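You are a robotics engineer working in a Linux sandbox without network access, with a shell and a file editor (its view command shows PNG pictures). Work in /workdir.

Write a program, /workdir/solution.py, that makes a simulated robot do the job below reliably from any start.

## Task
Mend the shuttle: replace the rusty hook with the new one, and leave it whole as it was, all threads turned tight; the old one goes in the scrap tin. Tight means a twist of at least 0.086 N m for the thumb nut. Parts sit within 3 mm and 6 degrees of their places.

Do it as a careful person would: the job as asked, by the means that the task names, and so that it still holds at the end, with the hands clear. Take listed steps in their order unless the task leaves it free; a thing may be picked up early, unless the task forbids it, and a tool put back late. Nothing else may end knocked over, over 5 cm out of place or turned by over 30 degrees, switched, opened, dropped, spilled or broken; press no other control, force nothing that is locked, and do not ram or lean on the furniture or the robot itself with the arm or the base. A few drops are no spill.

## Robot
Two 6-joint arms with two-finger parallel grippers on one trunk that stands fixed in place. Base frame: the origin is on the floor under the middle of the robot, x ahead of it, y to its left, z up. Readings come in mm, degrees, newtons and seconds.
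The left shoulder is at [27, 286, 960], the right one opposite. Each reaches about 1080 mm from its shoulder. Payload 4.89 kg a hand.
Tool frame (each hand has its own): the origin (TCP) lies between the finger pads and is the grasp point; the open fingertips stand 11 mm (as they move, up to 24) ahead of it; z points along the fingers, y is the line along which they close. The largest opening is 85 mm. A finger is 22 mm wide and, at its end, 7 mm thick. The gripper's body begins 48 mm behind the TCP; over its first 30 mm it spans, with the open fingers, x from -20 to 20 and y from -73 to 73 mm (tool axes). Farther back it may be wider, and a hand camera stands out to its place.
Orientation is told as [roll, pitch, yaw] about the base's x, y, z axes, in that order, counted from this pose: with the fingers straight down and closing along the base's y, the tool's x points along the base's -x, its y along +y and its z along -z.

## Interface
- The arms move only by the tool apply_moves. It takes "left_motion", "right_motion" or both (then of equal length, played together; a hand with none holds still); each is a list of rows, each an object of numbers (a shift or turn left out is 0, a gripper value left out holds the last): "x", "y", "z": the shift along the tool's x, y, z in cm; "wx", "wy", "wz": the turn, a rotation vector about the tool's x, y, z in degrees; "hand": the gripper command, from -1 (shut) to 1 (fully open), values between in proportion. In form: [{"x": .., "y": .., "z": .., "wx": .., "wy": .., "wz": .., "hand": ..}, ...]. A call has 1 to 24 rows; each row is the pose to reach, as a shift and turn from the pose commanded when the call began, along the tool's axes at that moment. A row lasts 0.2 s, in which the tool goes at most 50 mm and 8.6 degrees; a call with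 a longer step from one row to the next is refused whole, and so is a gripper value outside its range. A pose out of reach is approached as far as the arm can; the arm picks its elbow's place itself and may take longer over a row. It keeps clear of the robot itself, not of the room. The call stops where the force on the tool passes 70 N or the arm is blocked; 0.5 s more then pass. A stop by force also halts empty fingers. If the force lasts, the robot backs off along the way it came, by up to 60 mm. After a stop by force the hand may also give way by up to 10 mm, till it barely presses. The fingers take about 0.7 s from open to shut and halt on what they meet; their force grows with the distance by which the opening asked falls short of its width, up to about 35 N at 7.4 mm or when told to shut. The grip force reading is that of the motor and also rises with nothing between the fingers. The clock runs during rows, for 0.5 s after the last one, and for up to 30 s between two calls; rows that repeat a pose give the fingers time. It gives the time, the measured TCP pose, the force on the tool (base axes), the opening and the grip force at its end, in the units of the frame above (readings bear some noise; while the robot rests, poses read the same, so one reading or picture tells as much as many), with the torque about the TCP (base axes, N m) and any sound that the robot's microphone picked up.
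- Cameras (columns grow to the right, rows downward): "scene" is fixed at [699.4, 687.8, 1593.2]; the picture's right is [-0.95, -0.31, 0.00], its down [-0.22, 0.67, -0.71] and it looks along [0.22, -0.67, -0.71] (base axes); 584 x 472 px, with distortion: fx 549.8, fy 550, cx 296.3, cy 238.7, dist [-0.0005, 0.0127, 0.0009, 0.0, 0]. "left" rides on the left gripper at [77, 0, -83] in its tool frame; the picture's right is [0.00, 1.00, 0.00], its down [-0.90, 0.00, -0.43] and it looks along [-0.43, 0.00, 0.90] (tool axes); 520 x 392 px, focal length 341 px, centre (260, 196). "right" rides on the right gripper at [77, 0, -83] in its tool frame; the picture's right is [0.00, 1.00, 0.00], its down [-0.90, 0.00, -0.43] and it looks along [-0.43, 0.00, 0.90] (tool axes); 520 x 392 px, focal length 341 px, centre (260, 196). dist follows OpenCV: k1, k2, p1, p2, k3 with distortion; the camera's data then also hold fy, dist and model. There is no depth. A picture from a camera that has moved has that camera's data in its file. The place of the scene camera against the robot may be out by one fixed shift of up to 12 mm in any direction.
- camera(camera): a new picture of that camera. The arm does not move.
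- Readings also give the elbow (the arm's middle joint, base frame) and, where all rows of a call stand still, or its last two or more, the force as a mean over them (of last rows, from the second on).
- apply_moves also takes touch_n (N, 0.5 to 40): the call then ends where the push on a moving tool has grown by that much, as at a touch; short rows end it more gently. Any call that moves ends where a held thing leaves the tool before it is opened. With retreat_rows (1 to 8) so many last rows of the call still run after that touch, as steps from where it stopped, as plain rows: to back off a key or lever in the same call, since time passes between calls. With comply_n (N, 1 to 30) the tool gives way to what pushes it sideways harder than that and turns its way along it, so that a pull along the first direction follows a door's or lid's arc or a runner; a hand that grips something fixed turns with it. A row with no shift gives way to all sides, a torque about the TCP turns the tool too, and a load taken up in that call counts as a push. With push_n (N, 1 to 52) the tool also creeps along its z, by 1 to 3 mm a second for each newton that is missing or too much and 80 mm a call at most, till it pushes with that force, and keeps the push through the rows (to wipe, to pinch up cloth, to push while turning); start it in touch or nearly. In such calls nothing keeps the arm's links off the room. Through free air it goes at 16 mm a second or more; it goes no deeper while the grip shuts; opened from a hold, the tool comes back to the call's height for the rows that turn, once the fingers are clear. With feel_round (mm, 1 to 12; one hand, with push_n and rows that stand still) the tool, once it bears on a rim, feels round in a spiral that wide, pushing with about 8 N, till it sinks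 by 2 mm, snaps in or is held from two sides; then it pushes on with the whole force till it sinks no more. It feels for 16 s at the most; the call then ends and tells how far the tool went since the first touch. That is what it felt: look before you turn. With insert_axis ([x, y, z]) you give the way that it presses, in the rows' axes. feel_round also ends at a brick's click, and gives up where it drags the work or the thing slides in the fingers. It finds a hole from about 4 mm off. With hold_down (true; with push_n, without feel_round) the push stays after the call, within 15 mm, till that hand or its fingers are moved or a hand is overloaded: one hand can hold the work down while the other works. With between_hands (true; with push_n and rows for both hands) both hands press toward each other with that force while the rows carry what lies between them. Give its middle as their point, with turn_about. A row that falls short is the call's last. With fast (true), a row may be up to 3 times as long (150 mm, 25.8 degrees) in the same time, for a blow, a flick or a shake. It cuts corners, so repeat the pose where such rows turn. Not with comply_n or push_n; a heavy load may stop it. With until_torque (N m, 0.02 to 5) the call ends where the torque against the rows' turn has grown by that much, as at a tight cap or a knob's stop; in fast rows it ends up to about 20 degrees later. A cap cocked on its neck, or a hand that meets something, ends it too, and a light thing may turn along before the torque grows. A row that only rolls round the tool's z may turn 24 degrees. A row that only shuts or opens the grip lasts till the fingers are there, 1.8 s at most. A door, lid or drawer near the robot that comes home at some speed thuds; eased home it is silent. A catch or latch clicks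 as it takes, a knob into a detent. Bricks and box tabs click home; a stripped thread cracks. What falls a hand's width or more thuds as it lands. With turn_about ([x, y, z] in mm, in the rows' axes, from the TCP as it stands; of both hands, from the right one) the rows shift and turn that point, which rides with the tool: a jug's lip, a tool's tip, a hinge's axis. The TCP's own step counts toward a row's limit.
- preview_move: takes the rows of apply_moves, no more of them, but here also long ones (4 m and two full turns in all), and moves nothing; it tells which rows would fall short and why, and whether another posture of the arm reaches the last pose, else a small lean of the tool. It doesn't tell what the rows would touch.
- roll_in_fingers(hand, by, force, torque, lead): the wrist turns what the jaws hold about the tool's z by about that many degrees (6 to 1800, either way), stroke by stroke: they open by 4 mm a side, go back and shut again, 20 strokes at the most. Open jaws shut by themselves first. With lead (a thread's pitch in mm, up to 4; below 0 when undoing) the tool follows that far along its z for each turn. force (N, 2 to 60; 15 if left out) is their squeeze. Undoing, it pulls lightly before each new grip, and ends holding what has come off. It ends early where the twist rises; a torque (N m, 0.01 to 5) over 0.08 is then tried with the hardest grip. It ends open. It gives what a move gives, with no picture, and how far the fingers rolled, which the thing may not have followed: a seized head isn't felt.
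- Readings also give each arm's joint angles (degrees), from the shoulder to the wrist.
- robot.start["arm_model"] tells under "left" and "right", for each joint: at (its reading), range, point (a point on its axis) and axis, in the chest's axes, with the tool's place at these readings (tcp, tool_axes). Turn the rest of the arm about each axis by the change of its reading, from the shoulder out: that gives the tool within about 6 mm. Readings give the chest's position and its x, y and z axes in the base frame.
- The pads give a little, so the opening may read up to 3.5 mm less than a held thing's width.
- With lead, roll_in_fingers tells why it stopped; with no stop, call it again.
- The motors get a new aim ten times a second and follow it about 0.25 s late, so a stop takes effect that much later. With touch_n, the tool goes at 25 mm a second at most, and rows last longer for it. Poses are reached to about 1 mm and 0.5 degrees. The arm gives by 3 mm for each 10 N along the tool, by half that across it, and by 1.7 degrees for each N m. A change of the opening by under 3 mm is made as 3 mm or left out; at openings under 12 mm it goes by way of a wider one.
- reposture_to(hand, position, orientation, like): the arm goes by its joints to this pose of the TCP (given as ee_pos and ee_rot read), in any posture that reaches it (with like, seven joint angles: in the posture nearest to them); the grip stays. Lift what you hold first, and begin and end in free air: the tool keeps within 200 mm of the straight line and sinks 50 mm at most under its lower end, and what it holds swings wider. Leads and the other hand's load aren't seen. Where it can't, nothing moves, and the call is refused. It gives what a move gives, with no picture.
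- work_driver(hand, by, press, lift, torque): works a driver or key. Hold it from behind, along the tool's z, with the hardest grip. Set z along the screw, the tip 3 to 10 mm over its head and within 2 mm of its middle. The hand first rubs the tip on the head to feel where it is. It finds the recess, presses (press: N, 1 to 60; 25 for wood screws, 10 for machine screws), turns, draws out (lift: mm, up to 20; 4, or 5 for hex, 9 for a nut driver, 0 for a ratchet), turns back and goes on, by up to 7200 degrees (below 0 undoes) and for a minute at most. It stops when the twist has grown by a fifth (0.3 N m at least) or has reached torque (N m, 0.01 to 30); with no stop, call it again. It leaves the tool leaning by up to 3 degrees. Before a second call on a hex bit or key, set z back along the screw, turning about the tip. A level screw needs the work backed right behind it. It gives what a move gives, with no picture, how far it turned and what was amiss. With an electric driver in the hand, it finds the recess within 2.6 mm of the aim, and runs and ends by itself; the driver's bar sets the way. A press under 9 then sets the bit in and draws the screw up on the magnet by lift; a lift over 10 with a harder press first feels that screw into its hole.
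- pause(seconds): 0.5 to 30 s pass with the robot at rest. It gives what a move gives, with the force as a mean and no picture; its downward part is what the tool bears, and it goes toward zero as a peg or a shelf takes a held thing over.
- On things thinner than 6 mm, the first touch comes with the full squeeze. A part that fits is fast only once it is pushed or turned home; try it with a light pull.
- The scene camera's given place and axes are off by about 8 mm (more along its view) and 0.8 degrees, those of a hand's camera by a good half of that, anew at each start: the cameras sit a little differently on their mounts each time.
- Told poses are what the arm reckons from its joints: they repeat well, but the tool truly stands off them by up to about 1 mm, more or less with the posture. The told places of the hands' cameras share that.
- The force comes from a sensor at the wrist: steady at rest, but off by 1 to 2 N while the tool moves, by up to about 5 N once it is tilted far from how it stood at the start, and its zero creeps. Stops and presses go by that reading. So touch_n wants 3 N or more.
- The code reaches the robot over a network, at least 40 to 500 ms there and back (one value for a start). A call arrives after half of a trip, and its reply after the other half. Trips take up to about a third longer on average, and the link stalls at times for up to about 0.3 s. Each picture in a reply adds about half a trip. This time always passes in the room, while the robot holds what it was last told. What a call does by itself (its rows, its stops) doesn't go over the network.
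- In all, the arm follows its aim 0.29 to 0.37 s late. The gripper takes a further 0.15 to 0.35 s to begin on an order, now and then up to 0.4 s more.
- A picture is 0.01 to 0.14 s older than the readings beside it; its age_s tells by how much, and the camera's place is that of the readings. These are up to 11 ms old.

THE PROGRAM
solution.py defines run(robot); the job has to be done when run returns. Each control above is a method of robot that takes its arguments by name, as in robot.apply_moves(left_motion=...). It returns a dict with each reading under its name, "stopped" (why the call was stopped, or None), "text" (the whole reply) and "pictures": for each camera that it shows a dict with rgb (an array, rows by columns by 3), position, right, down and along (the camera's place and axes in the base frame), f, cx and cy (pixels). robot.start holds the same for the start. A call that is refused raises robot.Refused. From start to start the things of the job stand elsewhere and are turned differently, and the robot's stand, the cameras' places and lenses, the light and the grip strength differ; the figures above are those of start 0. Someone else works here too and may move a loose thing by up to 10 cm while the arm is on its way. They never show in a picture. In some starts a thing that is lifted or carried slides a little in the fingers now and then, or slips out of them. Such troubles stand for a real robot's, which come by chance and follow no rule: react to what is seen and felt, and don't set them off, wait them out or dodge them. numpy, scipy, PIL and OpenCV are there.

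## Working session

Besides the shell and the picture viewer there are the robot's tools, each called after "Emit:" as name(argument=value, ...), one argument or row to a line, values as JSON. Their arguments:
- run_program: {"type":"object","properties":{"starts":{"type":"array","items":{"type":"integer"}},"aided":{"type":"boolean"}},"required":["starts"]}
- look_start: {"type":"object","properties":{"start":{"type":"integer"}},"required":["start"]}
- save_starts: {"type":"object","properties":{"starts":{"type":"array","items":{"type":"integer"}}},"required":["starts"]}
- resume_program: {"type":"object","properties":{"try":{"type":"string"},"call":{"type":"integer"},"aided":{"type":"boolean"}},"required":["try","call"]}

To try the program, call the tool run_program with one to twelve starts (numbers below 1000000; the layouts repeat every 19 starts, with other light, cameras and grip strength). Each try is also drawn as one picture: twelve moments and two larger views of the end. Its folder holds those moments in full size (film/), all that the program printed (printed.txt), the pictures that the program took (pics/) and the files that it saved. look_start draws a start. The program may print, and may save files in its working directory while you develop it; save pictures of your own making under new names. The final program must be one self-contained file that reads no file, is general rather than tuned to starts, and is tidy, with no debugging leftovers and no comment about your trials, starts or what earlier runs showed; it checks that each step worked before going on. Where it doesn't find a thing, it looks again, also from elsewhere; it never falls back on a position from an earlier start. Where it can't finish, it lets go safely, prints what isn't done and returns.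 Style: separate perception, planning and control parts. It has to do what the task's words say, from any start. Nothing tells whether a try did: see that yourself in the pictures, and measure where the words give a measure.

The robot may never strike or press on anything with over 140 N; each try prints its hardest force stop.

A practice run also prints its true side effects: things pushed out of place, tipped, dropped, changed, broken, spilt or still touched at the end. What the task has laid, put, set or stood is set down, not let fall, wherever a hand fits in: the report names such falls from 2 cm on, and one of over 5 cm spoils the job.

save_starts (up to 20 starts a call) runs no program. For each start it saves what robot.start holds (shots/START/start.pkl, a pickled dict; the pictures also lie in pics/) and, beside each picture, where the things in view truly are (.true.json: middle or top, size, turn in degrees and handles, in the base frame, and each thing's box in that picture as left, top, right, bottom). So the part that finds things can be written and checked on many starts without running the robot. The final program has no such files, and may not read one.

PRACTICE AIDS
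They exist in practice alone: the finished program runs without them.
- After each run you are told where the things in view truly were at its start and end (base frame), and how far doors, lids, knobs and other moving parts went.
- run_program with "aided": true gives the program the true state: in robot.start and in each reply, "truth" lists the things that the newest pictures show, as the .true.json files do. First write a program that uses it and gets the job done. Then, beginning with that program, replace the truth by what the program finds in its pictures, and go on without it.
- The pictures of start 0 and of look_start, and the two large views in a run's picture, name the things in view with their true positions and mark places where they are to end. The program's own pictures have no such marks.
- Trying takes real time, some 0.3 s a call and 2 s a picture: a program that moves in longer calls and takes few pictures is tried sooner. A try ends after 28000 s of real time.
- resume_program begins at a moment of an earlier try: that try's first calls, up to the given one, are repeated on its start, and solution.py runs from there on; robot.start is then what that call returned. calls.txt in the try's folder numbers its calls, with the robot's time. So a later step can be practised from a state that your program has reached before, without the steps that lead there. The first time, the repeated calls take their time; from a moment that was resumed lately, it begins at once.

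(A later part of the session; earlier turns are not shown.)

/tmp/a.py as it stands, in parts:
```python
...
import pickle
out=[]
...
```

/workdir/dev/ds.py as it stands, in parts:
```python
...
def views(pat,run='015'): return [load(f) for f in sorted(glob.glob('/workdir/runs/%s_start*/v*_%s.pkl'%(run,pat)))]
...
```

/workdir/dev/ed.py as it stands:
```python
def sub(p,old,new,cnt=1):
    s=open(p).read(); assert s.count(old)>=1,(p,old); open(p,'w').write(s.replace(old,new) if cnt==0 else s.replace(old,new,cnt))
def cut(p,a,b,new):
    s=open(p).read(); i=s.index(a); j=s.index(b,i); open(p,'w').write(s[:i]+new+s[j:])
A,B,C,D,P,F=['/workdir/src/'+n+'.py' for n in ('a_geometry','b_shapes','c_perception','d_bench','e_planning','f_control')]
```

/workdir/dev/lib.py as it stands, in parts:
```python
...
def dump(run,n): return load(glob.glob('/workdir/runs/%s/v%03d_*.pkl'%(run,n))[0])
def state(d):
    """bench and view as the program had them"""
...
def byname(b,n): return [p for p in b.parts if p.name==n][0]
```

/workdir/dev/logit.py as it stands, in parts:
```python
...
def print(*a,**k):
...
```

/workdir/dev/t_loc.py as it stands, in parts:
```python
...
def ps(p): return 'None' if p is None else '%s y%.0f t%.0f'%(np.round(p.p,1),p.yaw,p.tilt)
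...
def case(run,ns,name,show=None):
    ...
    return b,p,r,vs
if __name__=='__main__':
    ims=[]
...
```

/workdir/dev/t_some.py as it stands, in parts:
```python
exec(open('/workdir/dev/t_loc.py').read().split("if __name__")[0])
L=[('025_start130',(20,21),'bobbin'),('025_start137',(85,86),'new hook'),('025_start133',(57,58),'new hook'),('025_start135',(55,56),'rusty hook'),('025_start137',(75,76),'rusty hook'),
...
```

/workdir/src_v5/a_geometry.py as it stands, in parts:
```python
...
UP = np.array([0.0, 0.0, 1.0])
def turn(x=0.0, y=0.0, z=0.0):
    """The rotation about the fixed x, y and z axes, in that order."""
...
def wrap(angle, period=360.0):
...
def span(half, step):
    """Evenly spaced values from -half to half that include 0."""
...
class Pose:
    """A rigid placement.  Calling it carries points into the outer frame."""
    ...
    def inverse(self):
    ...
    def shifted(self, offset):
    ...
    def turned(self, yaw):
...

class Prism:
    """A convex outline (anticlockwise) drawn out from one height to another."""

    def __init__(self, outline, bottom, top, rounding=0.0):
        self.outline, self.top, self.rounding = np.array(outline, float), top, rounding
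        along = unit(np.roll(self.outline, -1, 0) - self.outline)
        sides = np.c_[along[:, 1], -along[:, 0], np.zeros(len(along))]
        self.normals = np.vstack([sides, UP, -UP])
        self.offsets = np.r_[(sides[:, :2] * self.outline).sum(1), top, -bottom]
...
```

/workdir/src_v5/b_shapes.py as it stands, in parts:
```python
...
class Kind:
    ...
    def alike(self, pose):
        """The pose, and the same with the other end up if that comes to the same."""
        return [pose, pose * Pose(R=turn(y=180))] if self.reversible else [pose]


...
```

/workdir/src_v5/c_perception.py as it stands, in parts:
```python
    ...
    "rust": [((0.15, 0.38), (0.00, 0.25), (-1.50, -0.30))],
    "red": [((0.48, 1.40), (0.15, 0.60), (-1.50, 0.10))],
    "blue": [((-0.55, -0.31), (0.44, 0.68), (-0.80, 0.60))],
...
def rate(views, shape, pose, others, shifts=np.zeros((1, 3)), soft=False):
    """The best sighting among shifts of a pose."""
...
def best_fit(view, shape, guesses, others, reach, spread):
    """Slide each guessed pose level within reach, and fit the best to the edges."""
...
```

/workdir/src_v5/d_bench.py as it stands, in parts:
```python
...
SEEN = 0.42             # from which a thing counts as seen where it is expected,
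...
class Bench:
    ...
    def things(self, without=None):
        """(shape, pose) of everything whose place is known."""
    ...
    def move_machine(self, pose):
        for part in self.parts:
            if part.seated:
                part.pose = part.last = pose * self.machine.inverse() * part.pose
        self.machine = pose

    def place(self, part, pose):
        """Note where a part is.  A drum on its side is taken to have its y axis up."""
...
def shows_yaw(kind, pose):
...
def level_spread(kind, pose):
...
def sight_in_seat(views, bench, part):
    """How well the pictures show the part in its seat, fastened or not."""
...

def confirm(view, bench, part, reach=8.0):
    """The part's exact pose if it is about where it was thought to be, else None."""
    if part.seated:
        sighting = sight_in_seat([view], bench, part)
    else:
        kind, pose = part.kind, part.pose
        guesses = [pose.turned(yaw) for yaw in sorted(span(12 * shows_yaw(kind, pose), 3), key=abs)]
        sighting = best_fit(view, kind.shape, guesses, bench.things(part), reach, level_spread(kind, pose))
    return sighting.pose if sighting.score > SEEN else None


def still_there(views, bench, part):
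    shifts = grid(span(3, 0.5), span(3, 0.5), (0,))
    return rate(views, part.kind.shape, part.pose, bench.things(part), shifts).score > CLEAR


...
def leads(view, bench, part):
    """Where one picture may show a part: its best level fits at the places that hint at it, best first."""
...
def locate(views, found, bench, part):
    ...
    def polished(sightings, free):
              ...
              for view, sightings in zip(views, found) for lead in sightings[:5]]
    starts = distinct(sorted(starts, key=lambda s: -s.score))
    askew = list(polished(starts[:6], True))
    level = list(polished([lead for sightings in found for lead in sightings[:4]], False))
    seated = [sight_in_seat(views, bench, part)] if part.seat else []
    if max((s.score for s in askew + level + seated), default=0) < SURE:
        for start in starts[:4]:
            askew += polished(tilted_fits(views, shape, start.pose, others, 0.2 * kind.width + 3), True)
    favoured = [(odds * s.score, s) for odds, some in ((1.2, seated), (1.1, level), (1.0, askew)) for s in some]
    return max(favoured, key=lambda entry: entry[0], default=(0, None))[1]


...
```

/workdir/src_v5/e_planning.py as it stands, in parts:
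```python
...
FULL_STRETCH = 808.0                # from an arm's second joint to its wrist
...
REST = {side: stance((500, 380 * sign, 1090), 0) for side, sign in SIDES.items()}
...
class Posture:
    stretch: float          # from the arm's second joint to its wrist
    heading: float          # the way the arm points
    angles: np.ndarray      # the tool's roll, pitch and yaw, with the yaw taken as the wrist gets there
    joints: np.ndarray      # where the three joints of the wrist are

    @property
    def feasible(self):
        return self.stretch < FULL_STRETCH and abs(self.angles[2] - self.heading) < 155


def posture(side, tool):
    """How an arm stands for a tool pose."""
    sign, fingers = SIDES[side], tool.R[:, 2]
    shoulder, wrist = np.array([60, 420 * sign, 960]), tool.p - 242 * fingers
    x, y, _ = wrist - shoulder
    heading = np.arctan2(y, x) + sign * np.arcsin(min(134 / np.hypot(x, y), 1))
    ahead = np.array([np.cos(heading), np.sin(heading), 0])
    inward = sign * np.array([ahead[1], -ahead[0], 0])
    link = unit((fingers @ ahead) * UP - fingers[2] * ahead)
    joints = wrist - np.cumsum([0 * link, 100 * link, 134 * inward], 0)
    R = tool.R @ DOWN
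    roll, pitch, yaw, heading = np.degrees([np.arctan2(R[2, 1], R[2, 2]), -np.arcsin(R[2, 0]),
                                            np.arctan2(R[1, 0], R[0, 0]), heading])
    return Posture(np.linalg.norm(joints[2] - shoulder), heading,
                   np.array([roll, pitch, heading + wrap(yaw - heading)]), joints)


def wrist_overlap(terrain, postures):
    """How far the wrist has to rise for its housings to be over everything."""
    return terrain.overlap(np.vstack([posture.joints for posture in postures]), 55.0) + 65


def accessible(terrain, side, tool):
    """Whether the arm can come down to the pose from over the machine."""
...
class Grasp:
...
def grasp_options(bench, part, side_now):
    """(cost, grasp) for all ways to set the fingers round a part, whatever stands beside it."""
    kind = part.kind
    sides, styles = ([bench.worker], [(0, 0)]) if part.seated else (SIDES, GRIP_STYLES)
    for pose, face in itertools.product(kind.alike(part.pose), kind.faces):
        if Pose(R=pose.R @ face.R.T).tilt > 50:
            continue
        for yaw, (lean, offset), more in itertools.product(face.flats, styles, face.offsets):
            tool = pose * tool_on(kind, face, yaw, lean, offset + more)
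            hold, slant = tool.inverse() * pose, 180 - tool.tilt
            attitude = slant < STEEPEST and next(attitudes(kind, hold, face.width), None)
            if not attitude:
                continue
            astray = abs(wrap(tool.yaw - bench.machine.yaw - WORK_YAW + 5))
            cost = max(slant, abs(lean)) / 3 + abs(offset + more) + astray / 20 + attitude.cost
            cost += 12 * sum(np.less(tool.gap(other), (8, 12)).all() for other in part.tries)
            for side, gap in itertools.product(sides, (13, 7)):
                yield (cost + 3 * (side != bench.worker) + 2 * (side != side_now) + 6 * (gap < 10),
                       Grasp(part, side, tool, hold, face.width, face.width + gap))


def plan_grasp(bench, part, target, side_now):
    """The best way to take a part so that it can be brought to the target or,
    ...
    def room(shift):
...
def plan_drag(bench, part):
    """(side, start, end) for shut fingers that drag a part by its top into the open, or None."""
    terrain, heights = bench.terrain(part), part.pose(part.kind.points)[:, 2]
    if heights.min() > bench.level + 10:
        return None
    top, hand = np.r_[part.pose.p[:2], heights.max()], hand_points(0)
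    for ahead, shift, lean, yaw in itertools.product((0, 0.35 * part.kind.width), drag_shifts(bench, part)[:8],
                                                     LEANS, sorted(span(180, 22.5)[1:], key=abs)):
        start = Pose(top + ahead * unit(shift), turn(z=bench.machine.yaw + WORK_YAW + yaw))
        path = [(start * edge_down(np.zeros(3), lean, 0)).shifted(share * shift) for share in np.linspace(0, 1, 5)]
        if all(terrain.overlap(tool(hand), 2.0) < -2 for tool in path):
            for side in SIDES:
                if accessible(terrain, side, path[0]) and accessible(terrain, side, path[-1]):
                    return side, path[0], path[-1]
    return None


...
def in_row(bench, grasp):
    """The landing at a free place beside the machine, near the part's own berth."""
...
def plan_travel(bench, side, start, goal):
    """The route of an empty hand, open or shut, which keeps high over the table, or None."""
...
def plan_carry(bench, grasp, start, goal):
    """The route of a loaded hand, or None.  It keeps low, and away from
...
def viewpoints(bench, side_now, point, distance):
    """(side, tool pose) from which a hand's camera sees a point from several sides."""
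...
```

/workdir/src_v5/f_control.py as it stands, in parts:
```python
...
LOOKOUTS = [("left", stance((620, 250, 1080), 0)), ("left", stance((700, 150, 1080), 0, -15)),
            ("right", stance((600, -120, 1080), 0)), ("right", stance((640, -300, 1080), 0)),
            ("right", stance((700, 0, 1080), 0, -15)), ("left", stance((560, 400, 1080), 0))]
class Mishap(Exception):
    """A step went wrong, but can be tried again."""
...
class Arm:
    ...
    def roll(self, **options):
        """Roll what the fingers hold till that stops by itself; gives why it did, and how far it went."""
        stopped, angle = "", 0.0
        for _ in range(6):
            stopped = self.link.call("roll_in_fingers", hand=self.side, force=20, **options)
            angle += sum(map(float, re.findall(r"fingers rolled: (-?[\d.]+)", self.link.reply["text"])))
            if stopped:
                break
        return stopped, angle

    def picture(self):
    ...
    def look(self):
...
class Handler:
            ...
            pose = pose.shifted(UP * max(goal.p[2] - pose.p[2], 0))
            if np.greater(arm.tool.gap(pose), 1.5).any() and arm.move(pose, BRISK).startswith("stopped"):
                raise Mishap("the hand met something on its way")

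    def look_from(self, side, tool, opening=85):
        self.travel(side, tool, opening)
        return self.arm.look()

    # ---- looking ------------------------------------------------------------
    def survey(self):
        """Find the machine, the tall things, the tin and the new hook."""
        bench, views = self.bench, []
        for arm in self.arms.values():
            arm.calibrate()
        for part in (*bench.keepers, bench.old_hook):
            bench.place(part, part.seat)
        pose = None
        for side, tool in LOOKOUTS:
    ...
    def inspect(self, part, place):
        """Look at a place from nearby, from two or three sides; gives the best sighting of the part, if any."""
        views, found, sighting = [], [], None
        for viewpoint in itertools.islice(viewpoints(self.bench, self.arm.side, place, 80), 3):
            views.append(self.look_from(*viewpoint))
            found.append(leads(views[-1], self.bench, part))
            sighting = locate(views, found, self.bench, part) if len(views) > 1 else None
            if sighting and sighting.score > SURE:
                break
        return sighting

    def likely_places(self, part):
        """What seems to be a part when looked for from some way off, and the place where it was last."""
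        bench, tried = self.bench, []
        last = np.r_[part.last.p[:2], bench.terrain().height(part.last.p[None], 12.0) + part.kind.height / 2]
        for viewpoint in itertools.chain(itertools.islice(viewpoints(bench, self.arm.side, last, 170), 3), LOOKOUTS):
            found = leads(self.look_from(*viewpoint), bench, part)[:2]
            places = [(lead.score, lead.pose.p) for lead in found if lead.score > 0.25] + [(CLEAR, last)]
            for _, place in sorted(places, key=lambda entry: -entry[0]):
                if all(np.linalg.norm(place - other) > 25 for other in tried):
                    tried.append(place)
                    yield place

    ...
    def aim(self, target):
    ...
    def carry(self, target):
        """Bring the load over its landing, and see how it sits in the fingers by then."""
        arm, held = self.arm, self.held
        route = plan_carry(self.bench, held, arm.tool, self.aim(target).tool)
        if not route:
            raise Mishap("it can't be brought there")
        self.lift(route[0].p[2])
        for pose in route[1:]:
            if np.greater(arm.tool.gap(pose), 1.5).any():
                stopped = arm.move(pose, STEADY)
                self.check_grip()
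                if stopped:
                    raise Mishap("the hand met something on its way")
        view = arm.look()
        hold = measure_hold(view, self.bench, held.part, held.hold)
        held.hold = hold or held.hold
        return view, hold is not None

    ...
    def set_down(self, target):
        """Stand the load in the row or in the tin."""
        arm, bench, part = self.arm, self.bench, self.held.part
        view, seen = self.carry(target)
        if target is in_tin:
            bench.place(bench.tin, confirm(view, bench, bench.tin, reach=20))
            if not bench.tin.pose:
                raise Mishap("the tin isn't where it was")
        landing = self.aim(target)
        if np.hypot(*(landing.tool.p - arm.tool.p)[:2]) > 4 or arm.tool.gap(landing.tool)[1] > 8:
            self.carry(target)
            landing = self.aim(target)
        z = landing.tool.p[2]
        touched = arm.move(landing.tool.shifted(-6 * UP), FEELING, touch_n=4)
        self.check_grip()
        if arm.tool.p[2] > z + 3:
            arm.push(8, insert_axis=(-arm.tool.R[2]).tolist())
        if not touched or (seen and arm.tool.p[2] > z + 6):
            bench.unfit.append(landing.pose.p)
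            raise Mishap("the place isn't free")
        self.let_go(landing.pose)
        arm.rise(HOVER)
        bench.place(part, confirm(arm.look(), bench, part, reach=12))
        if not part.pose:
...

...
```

```bash
cd /workdir; sed -i 's/^for o in sorted.*/for o in [o for o in sorted(out,key=lambda o:-o[0]) if o[3] is not None and o[4][1]<15][:30]: print(o[1][5:],*o[2:])/' /tmp/a.py; OMP_NUM_THREADS=1 python /tmp/a.py; grep -n "c83[6-9]\|c84[01]" runs/030_start176/log.txt | cut -c1-260
```

```text
1456
025_start137/v012_carry.pkl cover [-0.3 -0.4 23. ] (0, 0)
023_start17/v065_carry.pkl cover [0.7 0.2 8.9] (1, 0)
023_start17/v017_carry.pkl bobbin case [-0.   0.1  7.8] (0, 0)
030_start181/v069_carry.pkl cover [-1.2  0.2  7.7] (0, 0)
030_start181/v070_carry.pkl cover [-2.   1.4  7.3] (0, 0)
030_start181/v068_carry.pkl cover [-3.4  0.1  6.4] (0, 0)
030_start181/v012_carry.pkl cover [-3.8  0.4  5.3] (0, 0)
028_start150/v105_carry.pkl outer thumb nut [ 0.1 -0.4  6.3] (1, 0)
028_start154/v088_carry.pkl inner thumb nut [0.8 0.2 6.3] (0, 0)
025_start140/v517_carry.pkl outer thumb nut [ 2.7 -0.1 -5.7] (1, 0)
024_start117/v012_carry.pkl cover [-0.8  0.6  6.1] (0, 0)
024_start115/v062_carry.pkl cover [-0.3 -0.2  6.1] (0, 0)
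029_start166/v088_carry.pkl inner thumb nut [0.2 0.1 6.1] (178, 0)
023_start1/v012_carry.pkl cover [ 1.4 -0.3  5.8] (0, 0)
029_start166/v116_carry.pkl cover [-0.2 -0.1  5.9] (0, 0)
023_start13/v067_carry.pkl cover [0.2 0.6 5. ] (0, 0)
028_start145/v012_carry.pkl cover [-0.3 -0.3  4.7] (0, 0)
025_start133/v261_carry.pkl cover [ 1.3 -0.5  4.4] (0, 0)
023_start112/v056_carry.pkl outer thumb nut [-0.3  0.4  4.3] (1, 0)
022_start105/v054_carry.pkl inner thumb nut [1.1 0.1 4.2] (1, 0)
023_start13/v066_carry.pkl cover [-1.5  0.4  3.6] (0, 0)
022_start105/v057_carry.pkl bobbin [ 0.8 -0.4 -3.6] (1, 0)
023_start17/v023_carry.pkl inner thumb nut [-1.2 -0.4  3.5] (1, 0)
025_start133/v182_carry.pkl inner thumb nut [ 2.  -1.1 -2.6] (180, 0)
023_start13/v026_carry.pkl outer thumb nut [1.7 0.4 3. ] (1, 0)
029_start168/v052_carry.pkl race ring [-0.  -0.6  3.3] (0, 0)
023_start13/v012_carry.pkl cover [-1.3  1.   3. ] (0, 0)
030_start178/v026_carry.pkl outer thumb nut [-0.5 -0.3  3.4] (1, 0)
025_start133/v199_carry.pkl inner thumb nut [ 1.3 -0.4 -3. ] (180, 0)
029_start160/v031_carry.pkl inner thumb nut [-0.4 -0.2  3.3] (1, 0)
1120:      c836 2763 r [641.8, -360.9, 769.5] [-0.2, 0.3, 90.0] w58.0 F[1.7, 1.2, 2.8] T0.00  
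1121:      c837 2766 r [641.3, -360.9, 797.3] [-0.2, 0.3, 90.0] w58.0 F[1.3, 1.6, 1.1] T0.00 {'touch_n': 40} 
1122:      c838 2771 r [642.1, -22.2, 798.1] [-0.2, 0.5, 90.0] w57.7 F[1.0, 0.4, 2.5] T0.00  
1123:      c839 2772 r [642.0, -22.1, 804.3] [0.1, 0.0, 90.0] w57.7 F[1.6, 1.3, 1.3] T0.01  
1124:      c840 2774 r [790.7, -21.5, 805.4] [0.5, 0.2, 88.8] w57.4 F[-9.5, 5.3, 2.2] T-0.67  
1125:      c841 2776 r [794.8, -23.4, 847.9] [-0.4, -0.1, 90.2] w30.1 F[1.7, 1.0, 1.9] T0.01  ['stopped in row 3 (right hand): the held thing left the tool; the commanded pose is now the measured ']
```

```bash
cd /workdir; cat > /tmp/e.py <<'E'
exec(open('/workdir/dev/ed.py').read())
sub(C,'''    "red": [((0.48, 1.40), (0.15, 0.60), (-1.50, 0.10))],''','''    "red": [((0.48, 1.40), (0.15, 0.60), (-1.50, 0.10)),
            ((0.15, 0.48), (0.34, 0.44), (-0.60, 0.10))],           # where it mirrors a lamp''')
sub(B,'''        return [pose, pose * Pose(R=turn(y=180))] if self.reversible else [pose]
''','''        return [pose, upended(pose)] if self.reversible else [pose]
''')
sub(A,'''class Prism:''','''def upended(pose):
    return pose * Pose(R=turn(y=180))


class Prism:''')
sub(D,'''                part.pose = part.last = pose * self.machine.inverse() * part.pose
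''','''                part.pose = part.last = pose * self.machine.inverse() * part.pose
            elif part.pose:
                part.pose = part.last = part.pose.shifted(UP * (pose.p[2] - self.level))
''')
cut(D,'''def confirm(''','''def still_there''','''def confirm(view, bench, part, reach=8.0):
    """The part's exact pose if it is about where, and the way up, it was thought to be; else None."""
    kind, pose, others = part.kind, part.pose, bench.things(part)
    if part.seated:
        sighting, least = sight_in_seat([view], bench, part), SEEN
    else:
        guesses = [pose.turned(yaw) for yaw in sorted(span(12 * shows_yaw(kind, pose), 3), key=abs)]
        sighting = best_fit(view, kind.shape, guesses, others, reach, level_spread(kind, pose))
        least = max(SEEN, rate([view], kind.shape, upended(sighting.pose), others).score - 0.18)
    return sighting.pose if sighting.score > least else None


''')
sub(D,'''    favoured = [''','''    if askew and not kind.reversible:
        askew += polished([rate(views, shape, upended(max(askew, key=lambda s: s.score).pose), others)], True)
    favoured = [''')
sub(P,'''    joints: np.ndarray      # where the three joints of the wrist are
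''','''    joints: np.ndarray      # where the three joints of the wrist are
    room: float             # from the wrist to the other hand at its rest, seen from above
''')
sub(P,'''self.stretch < FULL_STRETCH and abs(self.angles[2] - self.heading) < 155''','''self.stretch < FULL_STRETCH and abs(self.angles[2] - self.heading) < 155 and self.room > 170''')
sub(P,'''    return Posture(np.linalg.norm(joints[2] - shoulder), heading,
                   np.array([roll, pitch, heading + wrap(yaw - heading)]), joints)''','''    return Posture(np.linalg.norm(joints[2] - shoulder), heading, np.array([roll, pitch, heading + wrap(yaw - heading)]),
                   joints, np.hypot(*(wrist * (1, -1, 1) - REST[side].p)[:2]))''')
sub(P,'''if Pose(R=pose.R @ face.R.T).tilt > 50:''','''if Pose(R=pose.R @ face.R.T).tilt > 65:''')
sub(P,'''                if accessible(terrain, side, path[0]) and accessible(terrain, side, path[-1]):
''','''                if (accessible(terrain, side, path[0]) and accessible(terrain, side, path[-1])
                        and plan_travel(bench, side, REST[side], path[0])):
''')
sub(F,'''    # ---- looking ------------------------------------------------------------
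''','''    def looks_from(self, stands):
        """The pictures from those (side, tool pose) pairs to which the hand gets."""
        for side, tool in stands:
            with contextlib.suppress(Mishap):
                yield self.look_from(side, tool)

    # ---- looking ------------------------------------------------------------
''')
sub(F,'''        for viewpoint in itertools.islice(viewpoints(self.bench, self.arm.side, place, 80), 3):
            views.append(self.look_from(*viewpoint))
            found.append(leads(views[-1], self.bench, part))
''','''        stands = viewpoints(self.bench, self.arm.side, place, max(80, 4 * part.kind.height))
        for view in itertools.islice(self.looks_from(stands), 3):
            views.append(view)
            found.append(leads(view, self.bench, part))
''')
sub(F,'''        for viewpoint in itertools.chain(itertools.islice(viewpoints(bench, self.arm.side, last, 170), 3), LOOKOUTS):
            found = leads(self.look_from(*viewpoint), bench, part)[:2]
''','''        stands = itertools.chain(itertools.islice(viewpoints(bench, self.arm.side, last, 170), 3), LOOKOUTS)
        for view in self.looks_from(stands):
            found = leads(view, bench, part)[:2]
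''')
sub(F,'''        route = plan_carry(self.bench, held, arm.tool, self.aim(target).tool)
''','''        landing = self.aim(target)
        route = plan_carry(self.bench, held, arm.tool, landing.tool)
''')
sub(F,'''                if stopped:
                    raise Mishap("the hand met something on its way")
        view = arm.look()''','''                if stopped:
                    self.bench.unfit.append(landing.pose.p)
                    raise Mishap("the hand is held up on its way")
        view = arm.look()''')
E
python /tmp/e.py; awk 'length>120{print FILENAME": "FNR}' src/*.py
cat > /tmp/a.py <<'E'
exec(open('/workdir/dev/t_loc.py').read().split("if __name__")[0])
import re
# twin margin over all confirm calls
res=[]
for log in sorted(glob.glob('runs/02[3-9]*/log.txt')+glob.glob('runs/030*/log.txt'))[int(sys.argv[1])::2]:
    L=open(log).read().split('\n'); run=log.split('/')[1]
    for i,l in enumerate(L):
        m=re.match(r'\s*confirm (.*?) \[',l)
        if m and 'None' not in l:
            name=m.group(1)
            if 'nut' in name or name=='bobbin': continue
            n=[int(re.match(r'\s*v(\d+)',x).group(1)) for x in L[i-3:i] if re.match(r'\s*v\d+',x)]
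            if not n: continue
            try: d=dump(run,n[-1]); b,v=state(d); p=byname(b,name)
            except Exception as e: continue
            if p.seated or not p.pose: continue
            k=p.kind; o=b.things(p)
            g=[p.pose.turned(y) for y in sorted(span(12*shows_yaw(k,p.pose),3),key=abs)]
            s=best_fit(v,k.shape,g,o,8,level_spread(k,p.pose)); t=rate([v],k.shape,upended(s.pose),o).score
            if t-s.score>0.05: print(run,n,name,'%.2f twin %.2f'%(s.score,t),'tilt %.0f'%s.pose.tilt,l.split('|')[-1],flush=True)
            res.append(t-s.score)
print(len(res))
E
export OMP_NUM_THREADS=1; timeout 400 python /tmp/a.py 0 > /tmp/o1 2>&1 & timeout 400 python /tmp/a.py 1 > /tmp/o2 2>&1; wait; cat /tmp/o1 /tmp/o2
```

```text
src/e_planning.py: 52
025_start132 [251] bobbin case 0.47 twin 0.55 tilt 0     confirm bobbin case [643.2 120.9 747.5] y0.2 t0 sc 0.47  (0.1s)
027_start142 [22] bobbin case 0.62 twin 0.67 tilt 90  true [643.0, 68.0, 752.0] y89 t90 (0.1s)
028_start156 [17] cover 0.56 twin 0.78 tilt 163  true [845.0, -137.0, 864.0] y-1 t17 (0.3s)
029_start161 [25] bobbin case 0.46 twin 0.52 tilt 0  true [642.0, 67.0, 748.0] y4 t180 (0.2s)
029_start163 [30] bobbin case 0.47 twin 0.53 tilt 0  true [543.0, 118.0, 748.0] y-135 t180 (0.2s)
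029_start163 [101] bobbin case 0.50 twin 0.58 tilt 0  true [542.0, 118.0, 748.0] y133 t0 (0.2s)
029_start165 [28] bobbin case 0.55 twin 0.65 tilt 0  true [592.0, 21.0, 748.0] y124 t180 (0.1s)
029_start165 [107] bobbin case 0.52 twin 0.63 tilt 0  true [584.0, 25.0, 748.0] y138 t0 (0.1s)
029_start167 [94] scrap tin 0.50 twin 0.62 tilt 0  true [796.0, 17.0, 751.0] y8 t0 (0.2s)
441
025_start135 [144] bobbin case 0.50 twin 0.59 tilt 0  true [696.0, 39.0, 748.0] y-176 t180 (0.1s)
025_start135 [148] bobbin case 0.59 twin 0.74 tilt 0  true [542.0, 19.0, 748.0] y-117 t180 (0.1s)
025_start135 [149] bobbin case 0.50 twin 0.58 tilt 0  true [542.0, 19.0, 748.0] y-117 t180 (0.1s)
025_start135 [152] bobbin case 0.51 twin 0.61 tilt 0  true [542.0, 19.0, 748.0] y-108 t180 (0.1s)
025_start135 [153] bobbin case 0.49 twin 0.62 tilt 0  true [542.0, 19.0, 748.0] y-108 t180 (0.1s)
025_start135 [158] bobbin case 0.54 twin 0.67 tilt 0  true [542.0, 18.0, 748.0] y120 t180 (0.1s)
025_start135 [164] bobbin case 0.50 twin 0.66 tilt 0  true [542.0, 19.0, 748.0] y171 t180 (0.1s)
025_start135 [170] bobbin case 0.63 twin 0.69 tilt 0  true [542.0, 19.0, 748.0] y45 t180 (0.1s)
025_start135 [171] bobbin case 0.50 twin 0.56 tilt 0  true [542.0, 19.0, 748.0] y45 t180 (0.1s)
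025_start135 [175] bobbin case 0.61 twin 0.68 tilt 0  true [542.0, 19.0, 748.0] y112 t180 (0.1s)
025_start135 [176] bobbin case 0.45 twin 0.60 tilt 0  true [542.0, 19.0, 748.0] y112 t180 (0.1s)
025_start135 [180] bobbin case 0.47 twin 0.58 tilt 0  true [541.0, 19.0, 748.0] y-44 t180 (0.1s)
025_start135 [182] bobbin case 0.57 twin 0.64 tilt 0  true [541.0, 19.0, 748.0] y-44 t180 (0.1s)
025_start135 [186] bobbin case 0.50 twin 0.61 tilt 0  true [542.0, 18.0, 748.0] y7 t180 (0.1s)
025_start137 [309] bobbin case 0.49 twin 0.58 tilt 0  true [691.0, 19.0, 748.0] y38 t180 (0.1s)
025_start137 [313] bobbin case 0.49 twin 0.64 tilt 0  true [692.0, 19.0, 748.0] y49 t180 (0.2s)
025_start137 [315] bobbin case 0.49 twin 0.63 tilt 0  true [692.0, 19.0, 748.0] y49 t180 (0.1s)
025_start139 [82] bobbin case 0.56 twin 0.61 tilt 0  true [492.0, 79.0, 748.0] y-136 t0 (0.1s)
025_start141 [141] cover 0.49 twin 0.73 tilt 161  true [787.0, -49.0, 858.0] y-2 t18 (0.4s)
027_start143 [20] bobbin case 0.64 twin 0.70 tilt 180  true [592.0, 20.0, 748.0] y-1 t0 (0.1s)
027_start143 [26] bobbin case 0.52 twin 0.59 tilt 0  true [592.0, 43.0, 748.0] y177 t180 (0.1s)
027_start143 [28] bobbin case 0.60 twin 0.72 tilt 0  true [592.0, 21.0, 748.0] y-122 t180 (0.1s)
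028_start145 [30] bobbin case 0.50 twin 0.55 tilt 0  true [587.0, 94.0, 748.0] y158 t180 (0.1s)
028_start145 [32] bobbin case 0.50 twin 0.56 tilt 0  true [592.0, 120.0, 748.0] y166 t180 (0.1s)
029_start168 [28] bobbin case 0.53 twin 0.68 tilt 0  true [692.0, 70.0, 748.0] y59 t180 (0.1s)
029_start168 [107] bobbin case 0.54 twin 0.63 tilt 0  true [692.0, 65.0, 748.0] y-72 t0 (0.1s)
029_start168 [108] bobbin case 0.50 twin 0.61 tilt 0  true [692.0, 65.0, 748.0] y-72 t0 (0.1s)
029_start168 [109] bobbin case 0.59 twin 0.69 tilt 0  true [692.0, 65.0, 748.0] y-72 t0 (0.1s)
030_start176 [131] cover 0.62 twin 0.88 tilt 90  true [633.0, -360.0, 792.0] y-1 t90 (0.2s)
030_start176 [132] cover 0.59 twin 0.80 tilt 90  true [633.0, -360.0, 792.0] y-1 t90 (0.2s)
030_start176 [136] cover 0.61 twin 0.79 tilt 90  true [654.0, -371.0, 792.0] y0 t90 (0.1s)
030_start176 [138] cover 0.65 twin 0.88 tilt 0  true [642.0, -359.0, 760.0] y-179 t180 (0.2s)
030_start176 [139] cover 0.65 twin 0.88 tilt 0  true [642.0, -359.0, 760.0] y-179 t180 (0.2s)
030_start176 [143] cover 0.66 twin 0.89 tilt 0  true [642.0, -361.0, 760.0] y-180 t180 (0.3s)
030_start176 [145] cover 0.66 twin 0.89 tilt 0  true [642.0, -361.0, 760.0] y-180 t180 (0.2s)
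553
```

```bash
cd /workdir; cat > /tmp/e.py <<'E'
exec(open('/workdir/dev/ed.py').read())
sub(D,'.score - 0.18)','.score - 0.17)')
cut(P,'''    return Posture(np.linalg.norm(joints[2] - shoulder)''','''

def wrist_overlap''','''    angles, room = np.array([roll, pitch, heading + wrap(yaw - heading)]), wrist * (1, -1, 1) - REST[side].p
    return Posture(np.linalg.norm(joints[2] - shoulder), heading, angles, joints, np.hypot(*room[:2]))
''')
E
python /tmp/e.py; awk 'length>120{print FILENAME": "FNR}' src/*.py; sed -n 20,58p src/e_planning.py
cat > /tmp/a.py <<'E'
exec(open('/workdir/dev/t_loc.py').read().split("if __name__")[0])
if sys.argv[1]=='0':
    case('030_start173',(12,22),'cover'); case('030_start173',(23,22),'cover')
else:
    d=dump('030_start179',65); b,v=state(d); _,p,r,_=case('030_start179',(63,64,65),'rusty hook'); b.place(b.old_hook,r.pose)
    g=plan_grasp(b,b.old_hook,in_tin,'right'); print(g and (ps(g.tool),posture(g.side,g.tool).angles,g.target.__name__,g.width))
    b,p,r,_=case('030_start176',(133,135),'cover'); print(r.pose.R)
    d=dump('030_start177',20); b,v=state(d); g=plan_grasp(b,b.cover,in_row,'left'); print(g.side,in_row(b,g).tool.p)
E
export OMP_NUM_THREADS=1; timeout 500 python /tmp/a.py 0 > /tmp/o1 2>&1 & timeout 500 python /tmp/a.py 1 > /tmp/o2 2>&1; wait; cat /tmp/o1 /tmp/o2
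```

```text
    return Pose(p, turn(y=lean, z=yaw) @ DOWN)


REST = {side: stance((500, 380 * sign, 1090), 0) for side, sign in SIDES.items()}


@dataclass
class Posture:
    stretch: float          # from the arm's second joint to its wrist
    heading: float          # the way the arm points
    angles: np.ndarray      # the tool's roll, pitch and yaw, with the yaw taken as the wrist gets there
    joints: np.ndarray      # where the three joints of the wrist are
    room: float             # from the wrist to the other hand at its rest, seen from above

    @property
    def feasible(self):
        return self.stretch < FULL_STRETCH and abs(self.angles[2] - self.heading) < 155 and self.room > 170


def posture(side, tool):
    """How an arm stands for a tool pose."""
    sign, fingers = SIDES[side], tool.R[:, 2]
    shoulder, wrist = np.array([60, 420 * sign, 960]), tool.p - 242 * fingers
    x, y, _ = wrist - shoulder
    heading = np.arctan2(y, x) + sign * np.arcsin(min(134 / np.hypot(x, y), 1))
    ahead = np.array([np.cos(heading), np.sin(heading), 0])
    inward = sign * np.array([ahead[1], -ahead[0], 0])
    link = unit((fingers @ ahead) * UP - fingers[2] * ahead)
    joints = wrist - np.cumsum([0 * link, 100 * link, 134 * inward], 0)
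    R = tool.R @ DOWN
    roll, pitch, yaw, heading = np.degrees([np.arctan2(R[2, 1], R[2, 2]), -np.arcsin(R[2, 0]),
                                            np.arctan2(R[1, 0], R[0, 0]), heading])
    angles, room = np.array([roll, pitch, heading + wrap(yaw - heading)]), wrist * (1, -1, 1) - REST[side].p
    return Posture(np.linalg.norm(joints[2] - shoulder), heading, angles, joints, np.hypot(*room[:2]))


def wrist_overlap(terrain, postures):
    """How far the wrist has to rise for its housings to be over everything."""
    return terrain.overlap(np.vstack([posture.joints for posture in postures]), 55.0) + 65
030_start173 (12, 22) cover true (array([  2.,  35., 116.]), 13) got err [-1.6  0.1 -1.6] t14 sc 0.77 e0.77 c1.00 sh1.00 32+6s
030_start173 (23, 22) cover true (array([  2.,  35., 116.]), 13) got err [-1.5  0.1 -1.8] t14 sc 0.77 e0.77 c1.00 sh1.00 36+6s
030_start179 (63, 64, 65) rusty hook true (array([ -3.,  28., 117.]), 53) got err [0.4 0.3 1. ] t53 sc 0.63 e0.64 c1.00 sh1.00 1+4s
('[785.2 -37.  877.3] y87 t152', array([-20.37, -19.19,  93.86]), 'in_tin', 22.8)
030_start176 (133, 135) cover true (array([-141., -220.,   52.]), 90) got err [ 0.2 -0.2  0. ] t90 sc 0.90 e0.90 c1.00 sh1.00 18+1s
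[[-1.    0.    0.01]
 [ 0.01  0.    1.  ]
 [ 0.    1.   -0.  ]]
left [ 491.09 -238.63  770.45]
```

```bash
cd /workdir; export OMP_NUM_THREADS=1; timeout 560 python dev/t_some.py 0 > /tmp/o1 2>&1 & timeout 560 python dev/t_some.py 1 > /tmp/o2 2>&1; wait; cat /tmp/o1 /tmp/o2
```

```text
025_start130 (20, 21) bobbin true (array([  3., 115.,   9.]), 0) got err [-0.3  0.3  0.2] t0 sc 0.84 e0.87 c0.96 sh1.00 3+0s
025_start133 (57, 58) new hook true (array([20., 69.,  8.]), 180) got err [-0.1 -0.4 -0.3] t180 sc 0.84 e0.84 c1.00 sh0.94 1+1s
025_start137 (75, 76) rusty hook true (array([  1.,  21., 126.]), 5) got err [-1.1  0.2  0.8] t5 sc 0.74 e0.75 c0.98 sh1.00 1+0s
025_start137 (304, 305) bobbin case true (array([-57.,  98.,   8.]), 180) got err [-1.3 -0.4 -0.2] t180 sc 0.78 e0.78 c0.99 sh0.97 4+1s
025_start134 (89, 90) bobbin case true (array([-152.,  157.,    9.]), 180) got err [-0.3 -0.1 -1.4] t180 sc 0.77 e0.78 c0.98 sh1.00 3+1s
025_start136 (17, 18) bobbin case true (array([-38.,  19.,  97.]), 166) got err [-0.9 -0.1  0.4] t170 sc 0.72 e0.72 c1.00 sh1.00 6+1s
025_start138 (131, 132) bobbin case true (array([ -3.,  19., 118.]), 88) got err [0.1 0.6 1.3] t87 sc 0.65 e0.65 c1.00 sh0.85 4+3s
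025_start140 (565, 566) bobbin true (array([  1.,  40., 126.]), 0) got err [ 0.2 -0.2 -0.5] t0 sc 0.74 e0.74 c0.99 sh1.00 2+0s
025_start131 (90, 91) bobbin case true (array([  3., 138.,   8.]), 0) got err [-0.2 -1.  -0.8] t0 sc 0.66 e0.66 c1.00 sh1.00 8+1s
028_start146 (18, 19) bobbin case true (array([-1., 64.,  8.]), 180) got err [-0.2 -0.1 -0.9] t180 sc 0.65 e0.65 c1.00 sh0.77 6+1s
028_start151 (38, 39) bobbin true None got err None t43 sc 0.31 e0.36 c0.83 sh0.99 1+3s
025_start137 (85, 86) new hook true (array([-154.,  129.,    7.]), 0) got err [-1.1  0.4  1. ] t1 sc 0.82 e0.82 c1.00 sh0.85 0+1s
025_start135 (55, 56) rusty hook true (array([  0.,  21., 127.]), 6) got err [ 0.4 -0.4 -0.9] t4 sc 0.70 e0.71 c0.98 sh1.00 1+1s
025_start135 (141, 142) bobbin case true (array([  1., 189.,   9.]), 180) got err [ 0.3 -1.1 -1.4] t180 sc 0.61 e0.61 c1.00 sh1.00 4+3s
025_start134 (17, 18) bobbin case true (array([  6., 146.,   9.]), 180) got err [ 0.6 -0.3 -1.4] t180 sc 0.76 e0.78 c0.97 sh1.00 8+1s
025_start136 (53, 54) bobbin case true (array([-38.,  19.,  97.]), 166) got err [-0.9  0.2 -0.3] t166 sc 0.75 e0.78 c0.93 sh1.00 5+3s
025_start138 (138, 139) bobbin case true (array([ -3.,  19., 118.]), 88) got err [ 0.3 -0.3  0.9] t92 sc 0.66 e0.66 c1.00 sh0.85 4+3s
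025_start140 (511, 512) outer thumb nut true (array([ 4., 92.,  7.]), 0) got err [-0.4  1.3 -1.5] t0 sc 0.77 e0.77 c1.00 sh1.00 1+0s
025_start135 (119, 120) race ring true (array([-88.,   1.,  25.]), 120) got err [-0.1 -0.6 -2.8] t59 sc 0.59 e0.74 c0.70 sh1.00 5+5s
025_start137 (17, 18) bobbin case true (array([  1., 115.,   8.]), 0) got err [-0.6  0.1 -0.1] t0 sc 0.76 e0.76 c1.00 sh1.00 8+1s
028_start146 (44, 45) bobbin case true (array([-1., 64.,  8.]), 180) got err [ 0.4 -0.2 -0.9] t180 sc 0.65 e0.66 c0.99 sh0.77 6+1s
028_start145 (85, 86) outer thumb nut true (array([-140.,   50.,    8.]), 90) got err [-0.8 -0.8  0.7] t90 sc 0.68 e0.68 c1.00 sh1.00 1+0s
```

```bash
cd /workdir; export OMP_NUM_THREADS=1; timeout 560 python dev/t_plan.py 0 1 2 3 4 5 6 7 8 9 > /tmp/o1 2>&1 & timeout 560 python dev/t_plan.py 10 11 12 13 14 15 16 17 18 > /tmp/o2 2>&1; wait; cat /tmp/o1 /tmp/o2 | grep -v "^  \(cover\|bobbin\|inner\|outer\|race\).*right .*c0" | cut -c1-190
```

```text
layout 0 [845. -50. 740.] right hook [948.  235.  747.5] tin [802.  89. 751.]
  rusty hook       right [  0.   0. 124.] rpy [ 0. -0. 90.] w23 -> tin [-52. 135.  34.] rpy [ 0. -0. 90.] c0 | z [169], z 160>(0,128) 64>(-52,135) | 0.4 0.1 0.2
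  new hook         left  [101. 283.  31.] rpy [ 0. -8. 53.] w23 -> row [-153. -113.   31.] rpy [ 0. -8. 90.] c0 | z [170], z 63>(-153,128) 59>(-153,-113) | 0.4 0.1 0.1
  new hook         right [-153. -110.   30.] rpy [ 0. -0. 90.] w23 -> seat [  0.   0. 124.] rpy [ 0. -0. 72.] c0 | z [169], z 58>(-153,128) 64>(0,128) 160>(0,0) | 0.3 0.0 0.3
layout 1 [695. -50. 740.] right hook [730.   64.  747.5] tin [646. 283. 751.]
  rusty hook       right [  0.   0. 124.] rpy [ 0. -0. 90.] w23 -> tin [-49. 329.  37.] rpy [  0. -10.  90.] c5 | z [169], z 160>(0,128) 64>(-49,329) | 0.5 0.1 0.3
  new hook         right [ 35. 114.  30.] rpy [  0.  -0. -67.] w23 -> seat [  0.   0. 124.] rpy [ 0. -0. 81.] c0 | z [170], z 160>(0,0) | 0.7 0.1 0.1
layout 2 [ 695. -150.  740.] right hook [773.  -26.  747.5] tin [756. 125. 751.]
  rusty hook       right [  0.   0. 124.] rpy [ 0. -0. 90.] w23 -> tin [ 61. 275.  34.] rpy [ 0. -0. 90.] c0 | z [169], z 160>(0,128) 62>(61,275) | 0.3 0.1 0.2
  new hook         right [ 78. 124.  30.] rpy [ 0. -0. 61.] w23 -> seat [  0.   0. 124.] rpy [ 0. -0. 99.] c0 | z [169], z 58>(0,128) 58>(0,128) 160>(0,0) | 0.6 0.0 0.1
layout 3 [ 745. -100.  740.] right hook [822.   38.  747.5] tin [758. 170. 751.]
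  rusty hook       right [  0.   0. 124.] rpy [ 0. -0. 90.] w23 -> tin [ 13. 266.  37.] rpy [  0. -10.  90.] c5 | z [169], z 160>(0,128) 64>(13,266) | 0.5 0.1 0.3
  new hook         right [ 77. 138.  30.] rpy [ 0. -0. 59.] w23 -> seat [  0.   0. 124.] rpy [ 0. -0. 63.] c0 | z [170], z 58>(0,128) 160>(0,0) | 0.6 0.0 0.1
layout 4 [ 845. -150.  740.] right hook [971.   -2.  747.5] tin [832. 191. 751.]
  rusty hook       right [  0.   0. 124.] rpy [ 0. -0. 90.] w23 -> tin [-18. 336.  39.] rpy [  0. -20.  45.] c10 | z [169], z 160>(0,128) 81>(0,128) 81>(-18,336) | 1.0 0.0 0.3
  new hook         right [121. 148.  32.] rpy [  0. -30.  -5.] w23 -> row [-153. -115.   32.] rpy [  0. -30.  90.] c0 | z [171], z 60>(-153,128) 60>(-153,-115) | 0.3 0.0 0.1
  new hook         right [-153. -110.   30.] rpy [ 0. -0. 90.] w23 -> seat [  0.   0. 124.] rpy [ 0. -0. 72.] c0 | z [171], z 58>(-153,128) 58>(0,128) 160>(0,0) | 0.3 0.0 0.2
layout 5 [ 795. -150.  740.] right hook [807.   27.  747.5] tin [928.  55. 751.]
  rusty hook       right [  0.   0. 124.] rpy [ 0. -0. 90.] w23 -> tin [120. 193.  39.] rpy [  0. -20.  45.] c10 | z [169], z 160>(0,128) 81>(0,128) 81>(120,193) | 0.9 0.1 0.3
  new hook         right [ 12. 177.  30.] rpy [ 0. -0. 82.] w23 -> seat [  0.   0. 124.] rpy [ 0. -0. 63.] c0 | z [171], z 58>(0,128) 160>(0,0) | 0.4 0.0 0.1
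layout 6 [ 645. -100.  740.] right hook [697.   31.  747.5] tin [730. 144. 751.]
  rusty hook       right [  0.   0. 124.] rpy [ 0. -0. 90.] w23 -> tin [ 85. 244.  34.] rpy [ 0. -0. 90.] c0 | z [169], z 160>(0,128) 62>(85,244) | 0.3 0.1 0.2
  new hook         right [ 52. 131.  30.] rpy [ 0. -0. 18.] w23 -> seat [  0.   0. 124.] rpy [ 0. -0. 90.] c0 | z [169], z 160>(0,0) | 0.8 0.0 0.1
layout 7 [ 645. -100.  740.] right hook [795.   23.  747.5] tin [776. 205. 751.]
  rusty hook       right [  0.   0. 124.] rpy [ 0. -0. 90.] w23 -> tin [117. 295.  37.] rpy [  0. -10.  60.] c5 | z [169], z 160>(0,128) 61>(0,128) 65>(117,295) | 0.4 0.0 0.2
  new hook         right [150. 123.  30.] rpy [  0.  -0. -49.] w23 -> seat [  0.   0. 124.] rpy [ 0. -0. 99.] c0 | z [170], z 58>(0,128) 84>(0,128) 160>(0,0) | 0.5 0.0 0.1
layout 8 [795. -50. 740.] right hook [897.   84.  747.5] tin [880. 240. 751.]
  rusty hook       right [  0.   0. 124.] rpy [ 0. -0. 90.] w23 -> row [-153. -110.   30.] rpy [ 0. -0. 90.] c0 | z [169], z 160>(0,128) 58>(-153,128) 58>(-153,-110) | 2.3 0.1 0.2
  rusty hook       left  [-153. -110.   30.] rpy [ 0. -0. 90.] w23 -> tin [ 85. 290.  34.] rpy [ 0. -0. 90.] c0 | z [169], z 58>(-153,128) 62>(85,290) | 1.5 0.1 0.1
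  new hook         left  [101. 137.  31.] rpy [  0.   8. 115.] w23 -> row [-153. -107.   31.] rpy [ 0.  8. 90.] c0 | z [170], z 59>(-153,128) 59>(-153,-107) | 0.5 0.0 0.1
  new hook         right [-153. -110.   30.] rpy [ 0. -0. 90.] w23 -> seat [  0.   0. 124.] rpy [ 0. -0. 99.] c0 | z [169], z 58>(-153,128) 58>(0,128) 160>(0,0) | 0.3 0.0 0.2
layout 9 [ 795. -100.  740.] right hook [916.   49.  747.5] tin [806. 128. 751.]
  rusty hook       right [  0.   0. 124.] rpy [ 0. -0. 90.] w23 -> tin [ 10. 224.  37.] rpy [  0. -10.  75.] c5 | z [169], z 160>(0,128) 64>(10,224) | 0.4 0.1 0.2
  new hook         right [118. 148.  32.] rpy [  0. -22.  16.] w23 -> row [-153. -113.   32.] rpy [  0. -22.  90.] c0 | z [171], z 92>(0,128) 92>(-153,128) 60>(-153,-113) | 1.0 0.0 0.4
  new hook         right [-153. -110.   30.] rpy [ 0. -0. 90.] w23 -> seat [  0.   0. 124.] rpy [ 0. -0. 81.] c0 | z [171], z 58>(-153,128) 58>(0,128) 160>(0,0) | 0.3 0.0 0.2
layout 10 [ 745. -150.  740.] right hook [781.  107.  747.5] tin [827. 231. 751.]
  rusty hook       right [  0.   0. 124.] rpy [ 0. -0. 90.] w23 -> tin [ 79. 370.  40.] rpy [  0. -30.  75.] c15 | z [169], z 160>(0,128) 72>(-153,128) 68>(79,370) | 1.8 0.1 0.6
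  new hook         right [ 36. 257.  30.] rpy [  0.  -0. 101.] w23 -> seat [  0.   0. 124.] rpy [ 0. -0. 72.] c0 | z [171, 171, 169], z 58>(0,128) 58>(0,128) 160>(0,0) | 0.4 0.2 0.2
layout 11 [695. -50. 740.] right hook [786.   84.  747.5] tin [676. 230. 751.]
  rusty hook       right [  0.   0. 124.] rpy [ 0. -0. 90.] w23 -> tin [-29. 279.  34.] rpy [ 0. -0. 30.] c0 | z [169], z 160>(0,128) 84>(0,128) 84>(-29,279) | 0.5 0.1 0.3
  new hook         right [ 91. 134.  30.] rpy [ 0. -0. 52.] w23 -> seat [  0.   0. 124.] rpy [ 0. -0. 99.] c0 | z [169], z 58>(0,128) 58>(0,128) 160>(0,0) | 0.7 0.0 0.2
layout 12 [745. -50. 740.] right hook [765.   90.  747.5] tin [736. 319. 751.]
  rusty hook       right [  0.   0. 124.] rpy [ 0. -0. 90.] w23 -> tin [-20. 351.  39.] rpy [  0. -20.  45.] c10 | z [169], z 160>(0,128) 81>(0,128) 81>(-20,351) | 1.2 0.1 0.4
  new hook         right [ 20. 140.  30.] rpy [  0.  -0. 117.] w23 -> seat [  0.   0. 124.] rpy [ 0. -0. 72.] c0 | z [171], z 160>(0,0) | 0.6 0.1 0.1
layout 13 [ 745. -150.  740.] right hook [813.  -43.  747.5] tin [826. 198. 751.]
  rusty hook       right [  0.   0. 124.] rpy [ 0. -0. 90.] w23 -> tin [ 76. 343.  39.] rpy [  0. -20.  45.] c10 | z [169], z 160>(0,128) 81>(0,128) 81>(76,343) | 1.2 0.1 0.5
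  new hook         right [ 68. 107.  30.] rpy [ 0. -0. 57.] w23 -> seat [  0.   0. 124.] rpy [ 0. -0. 99.] c0 | z [171], z 160>(0,0) | 0.8 0.0 0.2
layout 14 [ 695. -100.  740.] right hook [822.   51.  747.5] tin [680. 195. 751.]
  rusty hook       right [  0.   0. 124.] rpy [ 0. -0. 90.] w23 -> tin [-15. 295.  34.] rpy [ 0. -0. 90.] c0 | z [169], z 160>(0,128) 62>(-15,295) | 0.3 0.1 0.2
  new hook         right [125. 149.  31.] rpy [ 0. -8. 36.] w23 -> row [-153. -113.   31.] rpy [ 0. -8. 90.] c0 | z [170], z 86>(0,128) 86>(-153,128) 59>(-153,-113) | 1.0 0.0 0.3
  new hook         right [-153. -110.   30.] rpy [ 0. -0. 90.] w23 -> seat [  0.   0. 124.] rpy [ 0. -0. 72.] c0 | z [170], z 58>(-153,128) 58>(0,128) 160>(0,0) | 0.2 0.0 0.2
layout 15 [ 845. -150.  740.] right hook [888.  -35.  747.5] tin [798.  10. 751.]
  rusty hook       right [  0.   0. 124.] rpy [ 0. -0. 90.] w23 -> tin [-47. 160.  34.] rpy [ 0. -0. 90.] c0 | z [169], z 160>(0,128) 62>(-47,160) | 0.3 0.1 0.2
  new hook         right [ 41. 117.  32.] rpy [  0.  15. 131.] w23 -> row [-153. -107.   32.] rpy [ 0. 15. 90.] c0 | z [171], z 64>(0,128) 64>(-153,117) 60>(-153,-107) | 1.6 0.0 0.2
  new hook         right [-153. -110.   30.] rpy [ 0. -0. 90.] w23 -> seat [  0.   0. 124.] rpy [ 0. -0. 72.] c0 | z [171], z 58>(-153,128) 62>(0,128) 160>(0,0) | 0.4 0.0 0.2
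layout 16 [ 845. -100.  740.] right hook [878.  141.  747.5] tin [821.  31. 751.]
  rusty hook       right [  0.   0. 124.] rpy [ 0. -0. 90.] w23 -> tin [-24. 131.  34.] rpy [ 0. -0. 75.] c0 | z [169], z 160>(-24,131) | 0.4 0.1 0.1
  new hook         left  [ 33. 241.  30.] rpy [ 0. -0. 96.] w23 -> row [-153. -110.   30.] rpy [ 0. -0. 90.] c0 | z [169], z 62>(-153,128) 58>(-153,-110) | 0.7 0.1 0.1
  new hook         right [-153. -110.   30.] rpy [ 0. -0. 90.] w23 -> seat [  0.   0. 124.] rpy [ 0. -0. 99.] c0 | z [169], z 58>(-153,128) 63>(0,128) 160>(0,0) | 0.3 0.0 0.2
layout 17 [745. -50. 740.] right hook [796.  125.  747.5] tin [908. 171. 751.]
  rusty hook       right [  0.   0. 124.] rpy [ 0. -0. 90.] w23 -> tin [152. 206.  40.] rpy [  0. -30.  30.] c15 | z [169], z 160>(0,128) 95>(0,128) 101>(152,206) | 1.8 0.1 0.5
  new hook         right [ 51. 172.  31.] rpy [ 0. -8. 90.] w23 -> row [-153. -113.   31.] rpy [-0. -8. 90.] c0 | z [171], z 63>(-153,128) 59>(-153,-113) | 1.0 0.0 0.1
  new hook         right [-153. -110.   30.] rpy [ 0. -0. 90.] w23 -> seat [  0.   0. 124.] rpy [ 0. -0. 99.] c0 | z [170], z 58>(-153,128) 58>(0,128) 160>(0,0) | 0.2 0.0 0.2
layout 18 [795. -50. 740.] right hook [976.  117.  747.5] tin [812. 162. 751.]
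  rusty hook       right [  0.   0. 124.] rpy [ 0. -0. 90.] w23 -> tin [  8. 202.  37.] rpy [  0. -10.  45.] c5 | z [169], z 160>(0,128) 61>(0,128) 65>(8,202) | 0.5 0.1 0.3
  new hook         left  [178. 169.  32.] rpy [  0.  22. 147.] w23 -> row [-153. -107.   32.] rpy [ 0. 22. 90.] c0 | z [171], z 162>(-153,-107) | 1.1 0.1 0.8
  new hook         right [-153. -110.   30.] rpy [ 0. -0. 90.] w23 -> seat [  0.   0. 124.] rpy [ 0. -0. 81.] c0 | z [169], z 58>(-153,128) 58>(0,128) 160>(0,0) | 0.3 0.0 0.2
```

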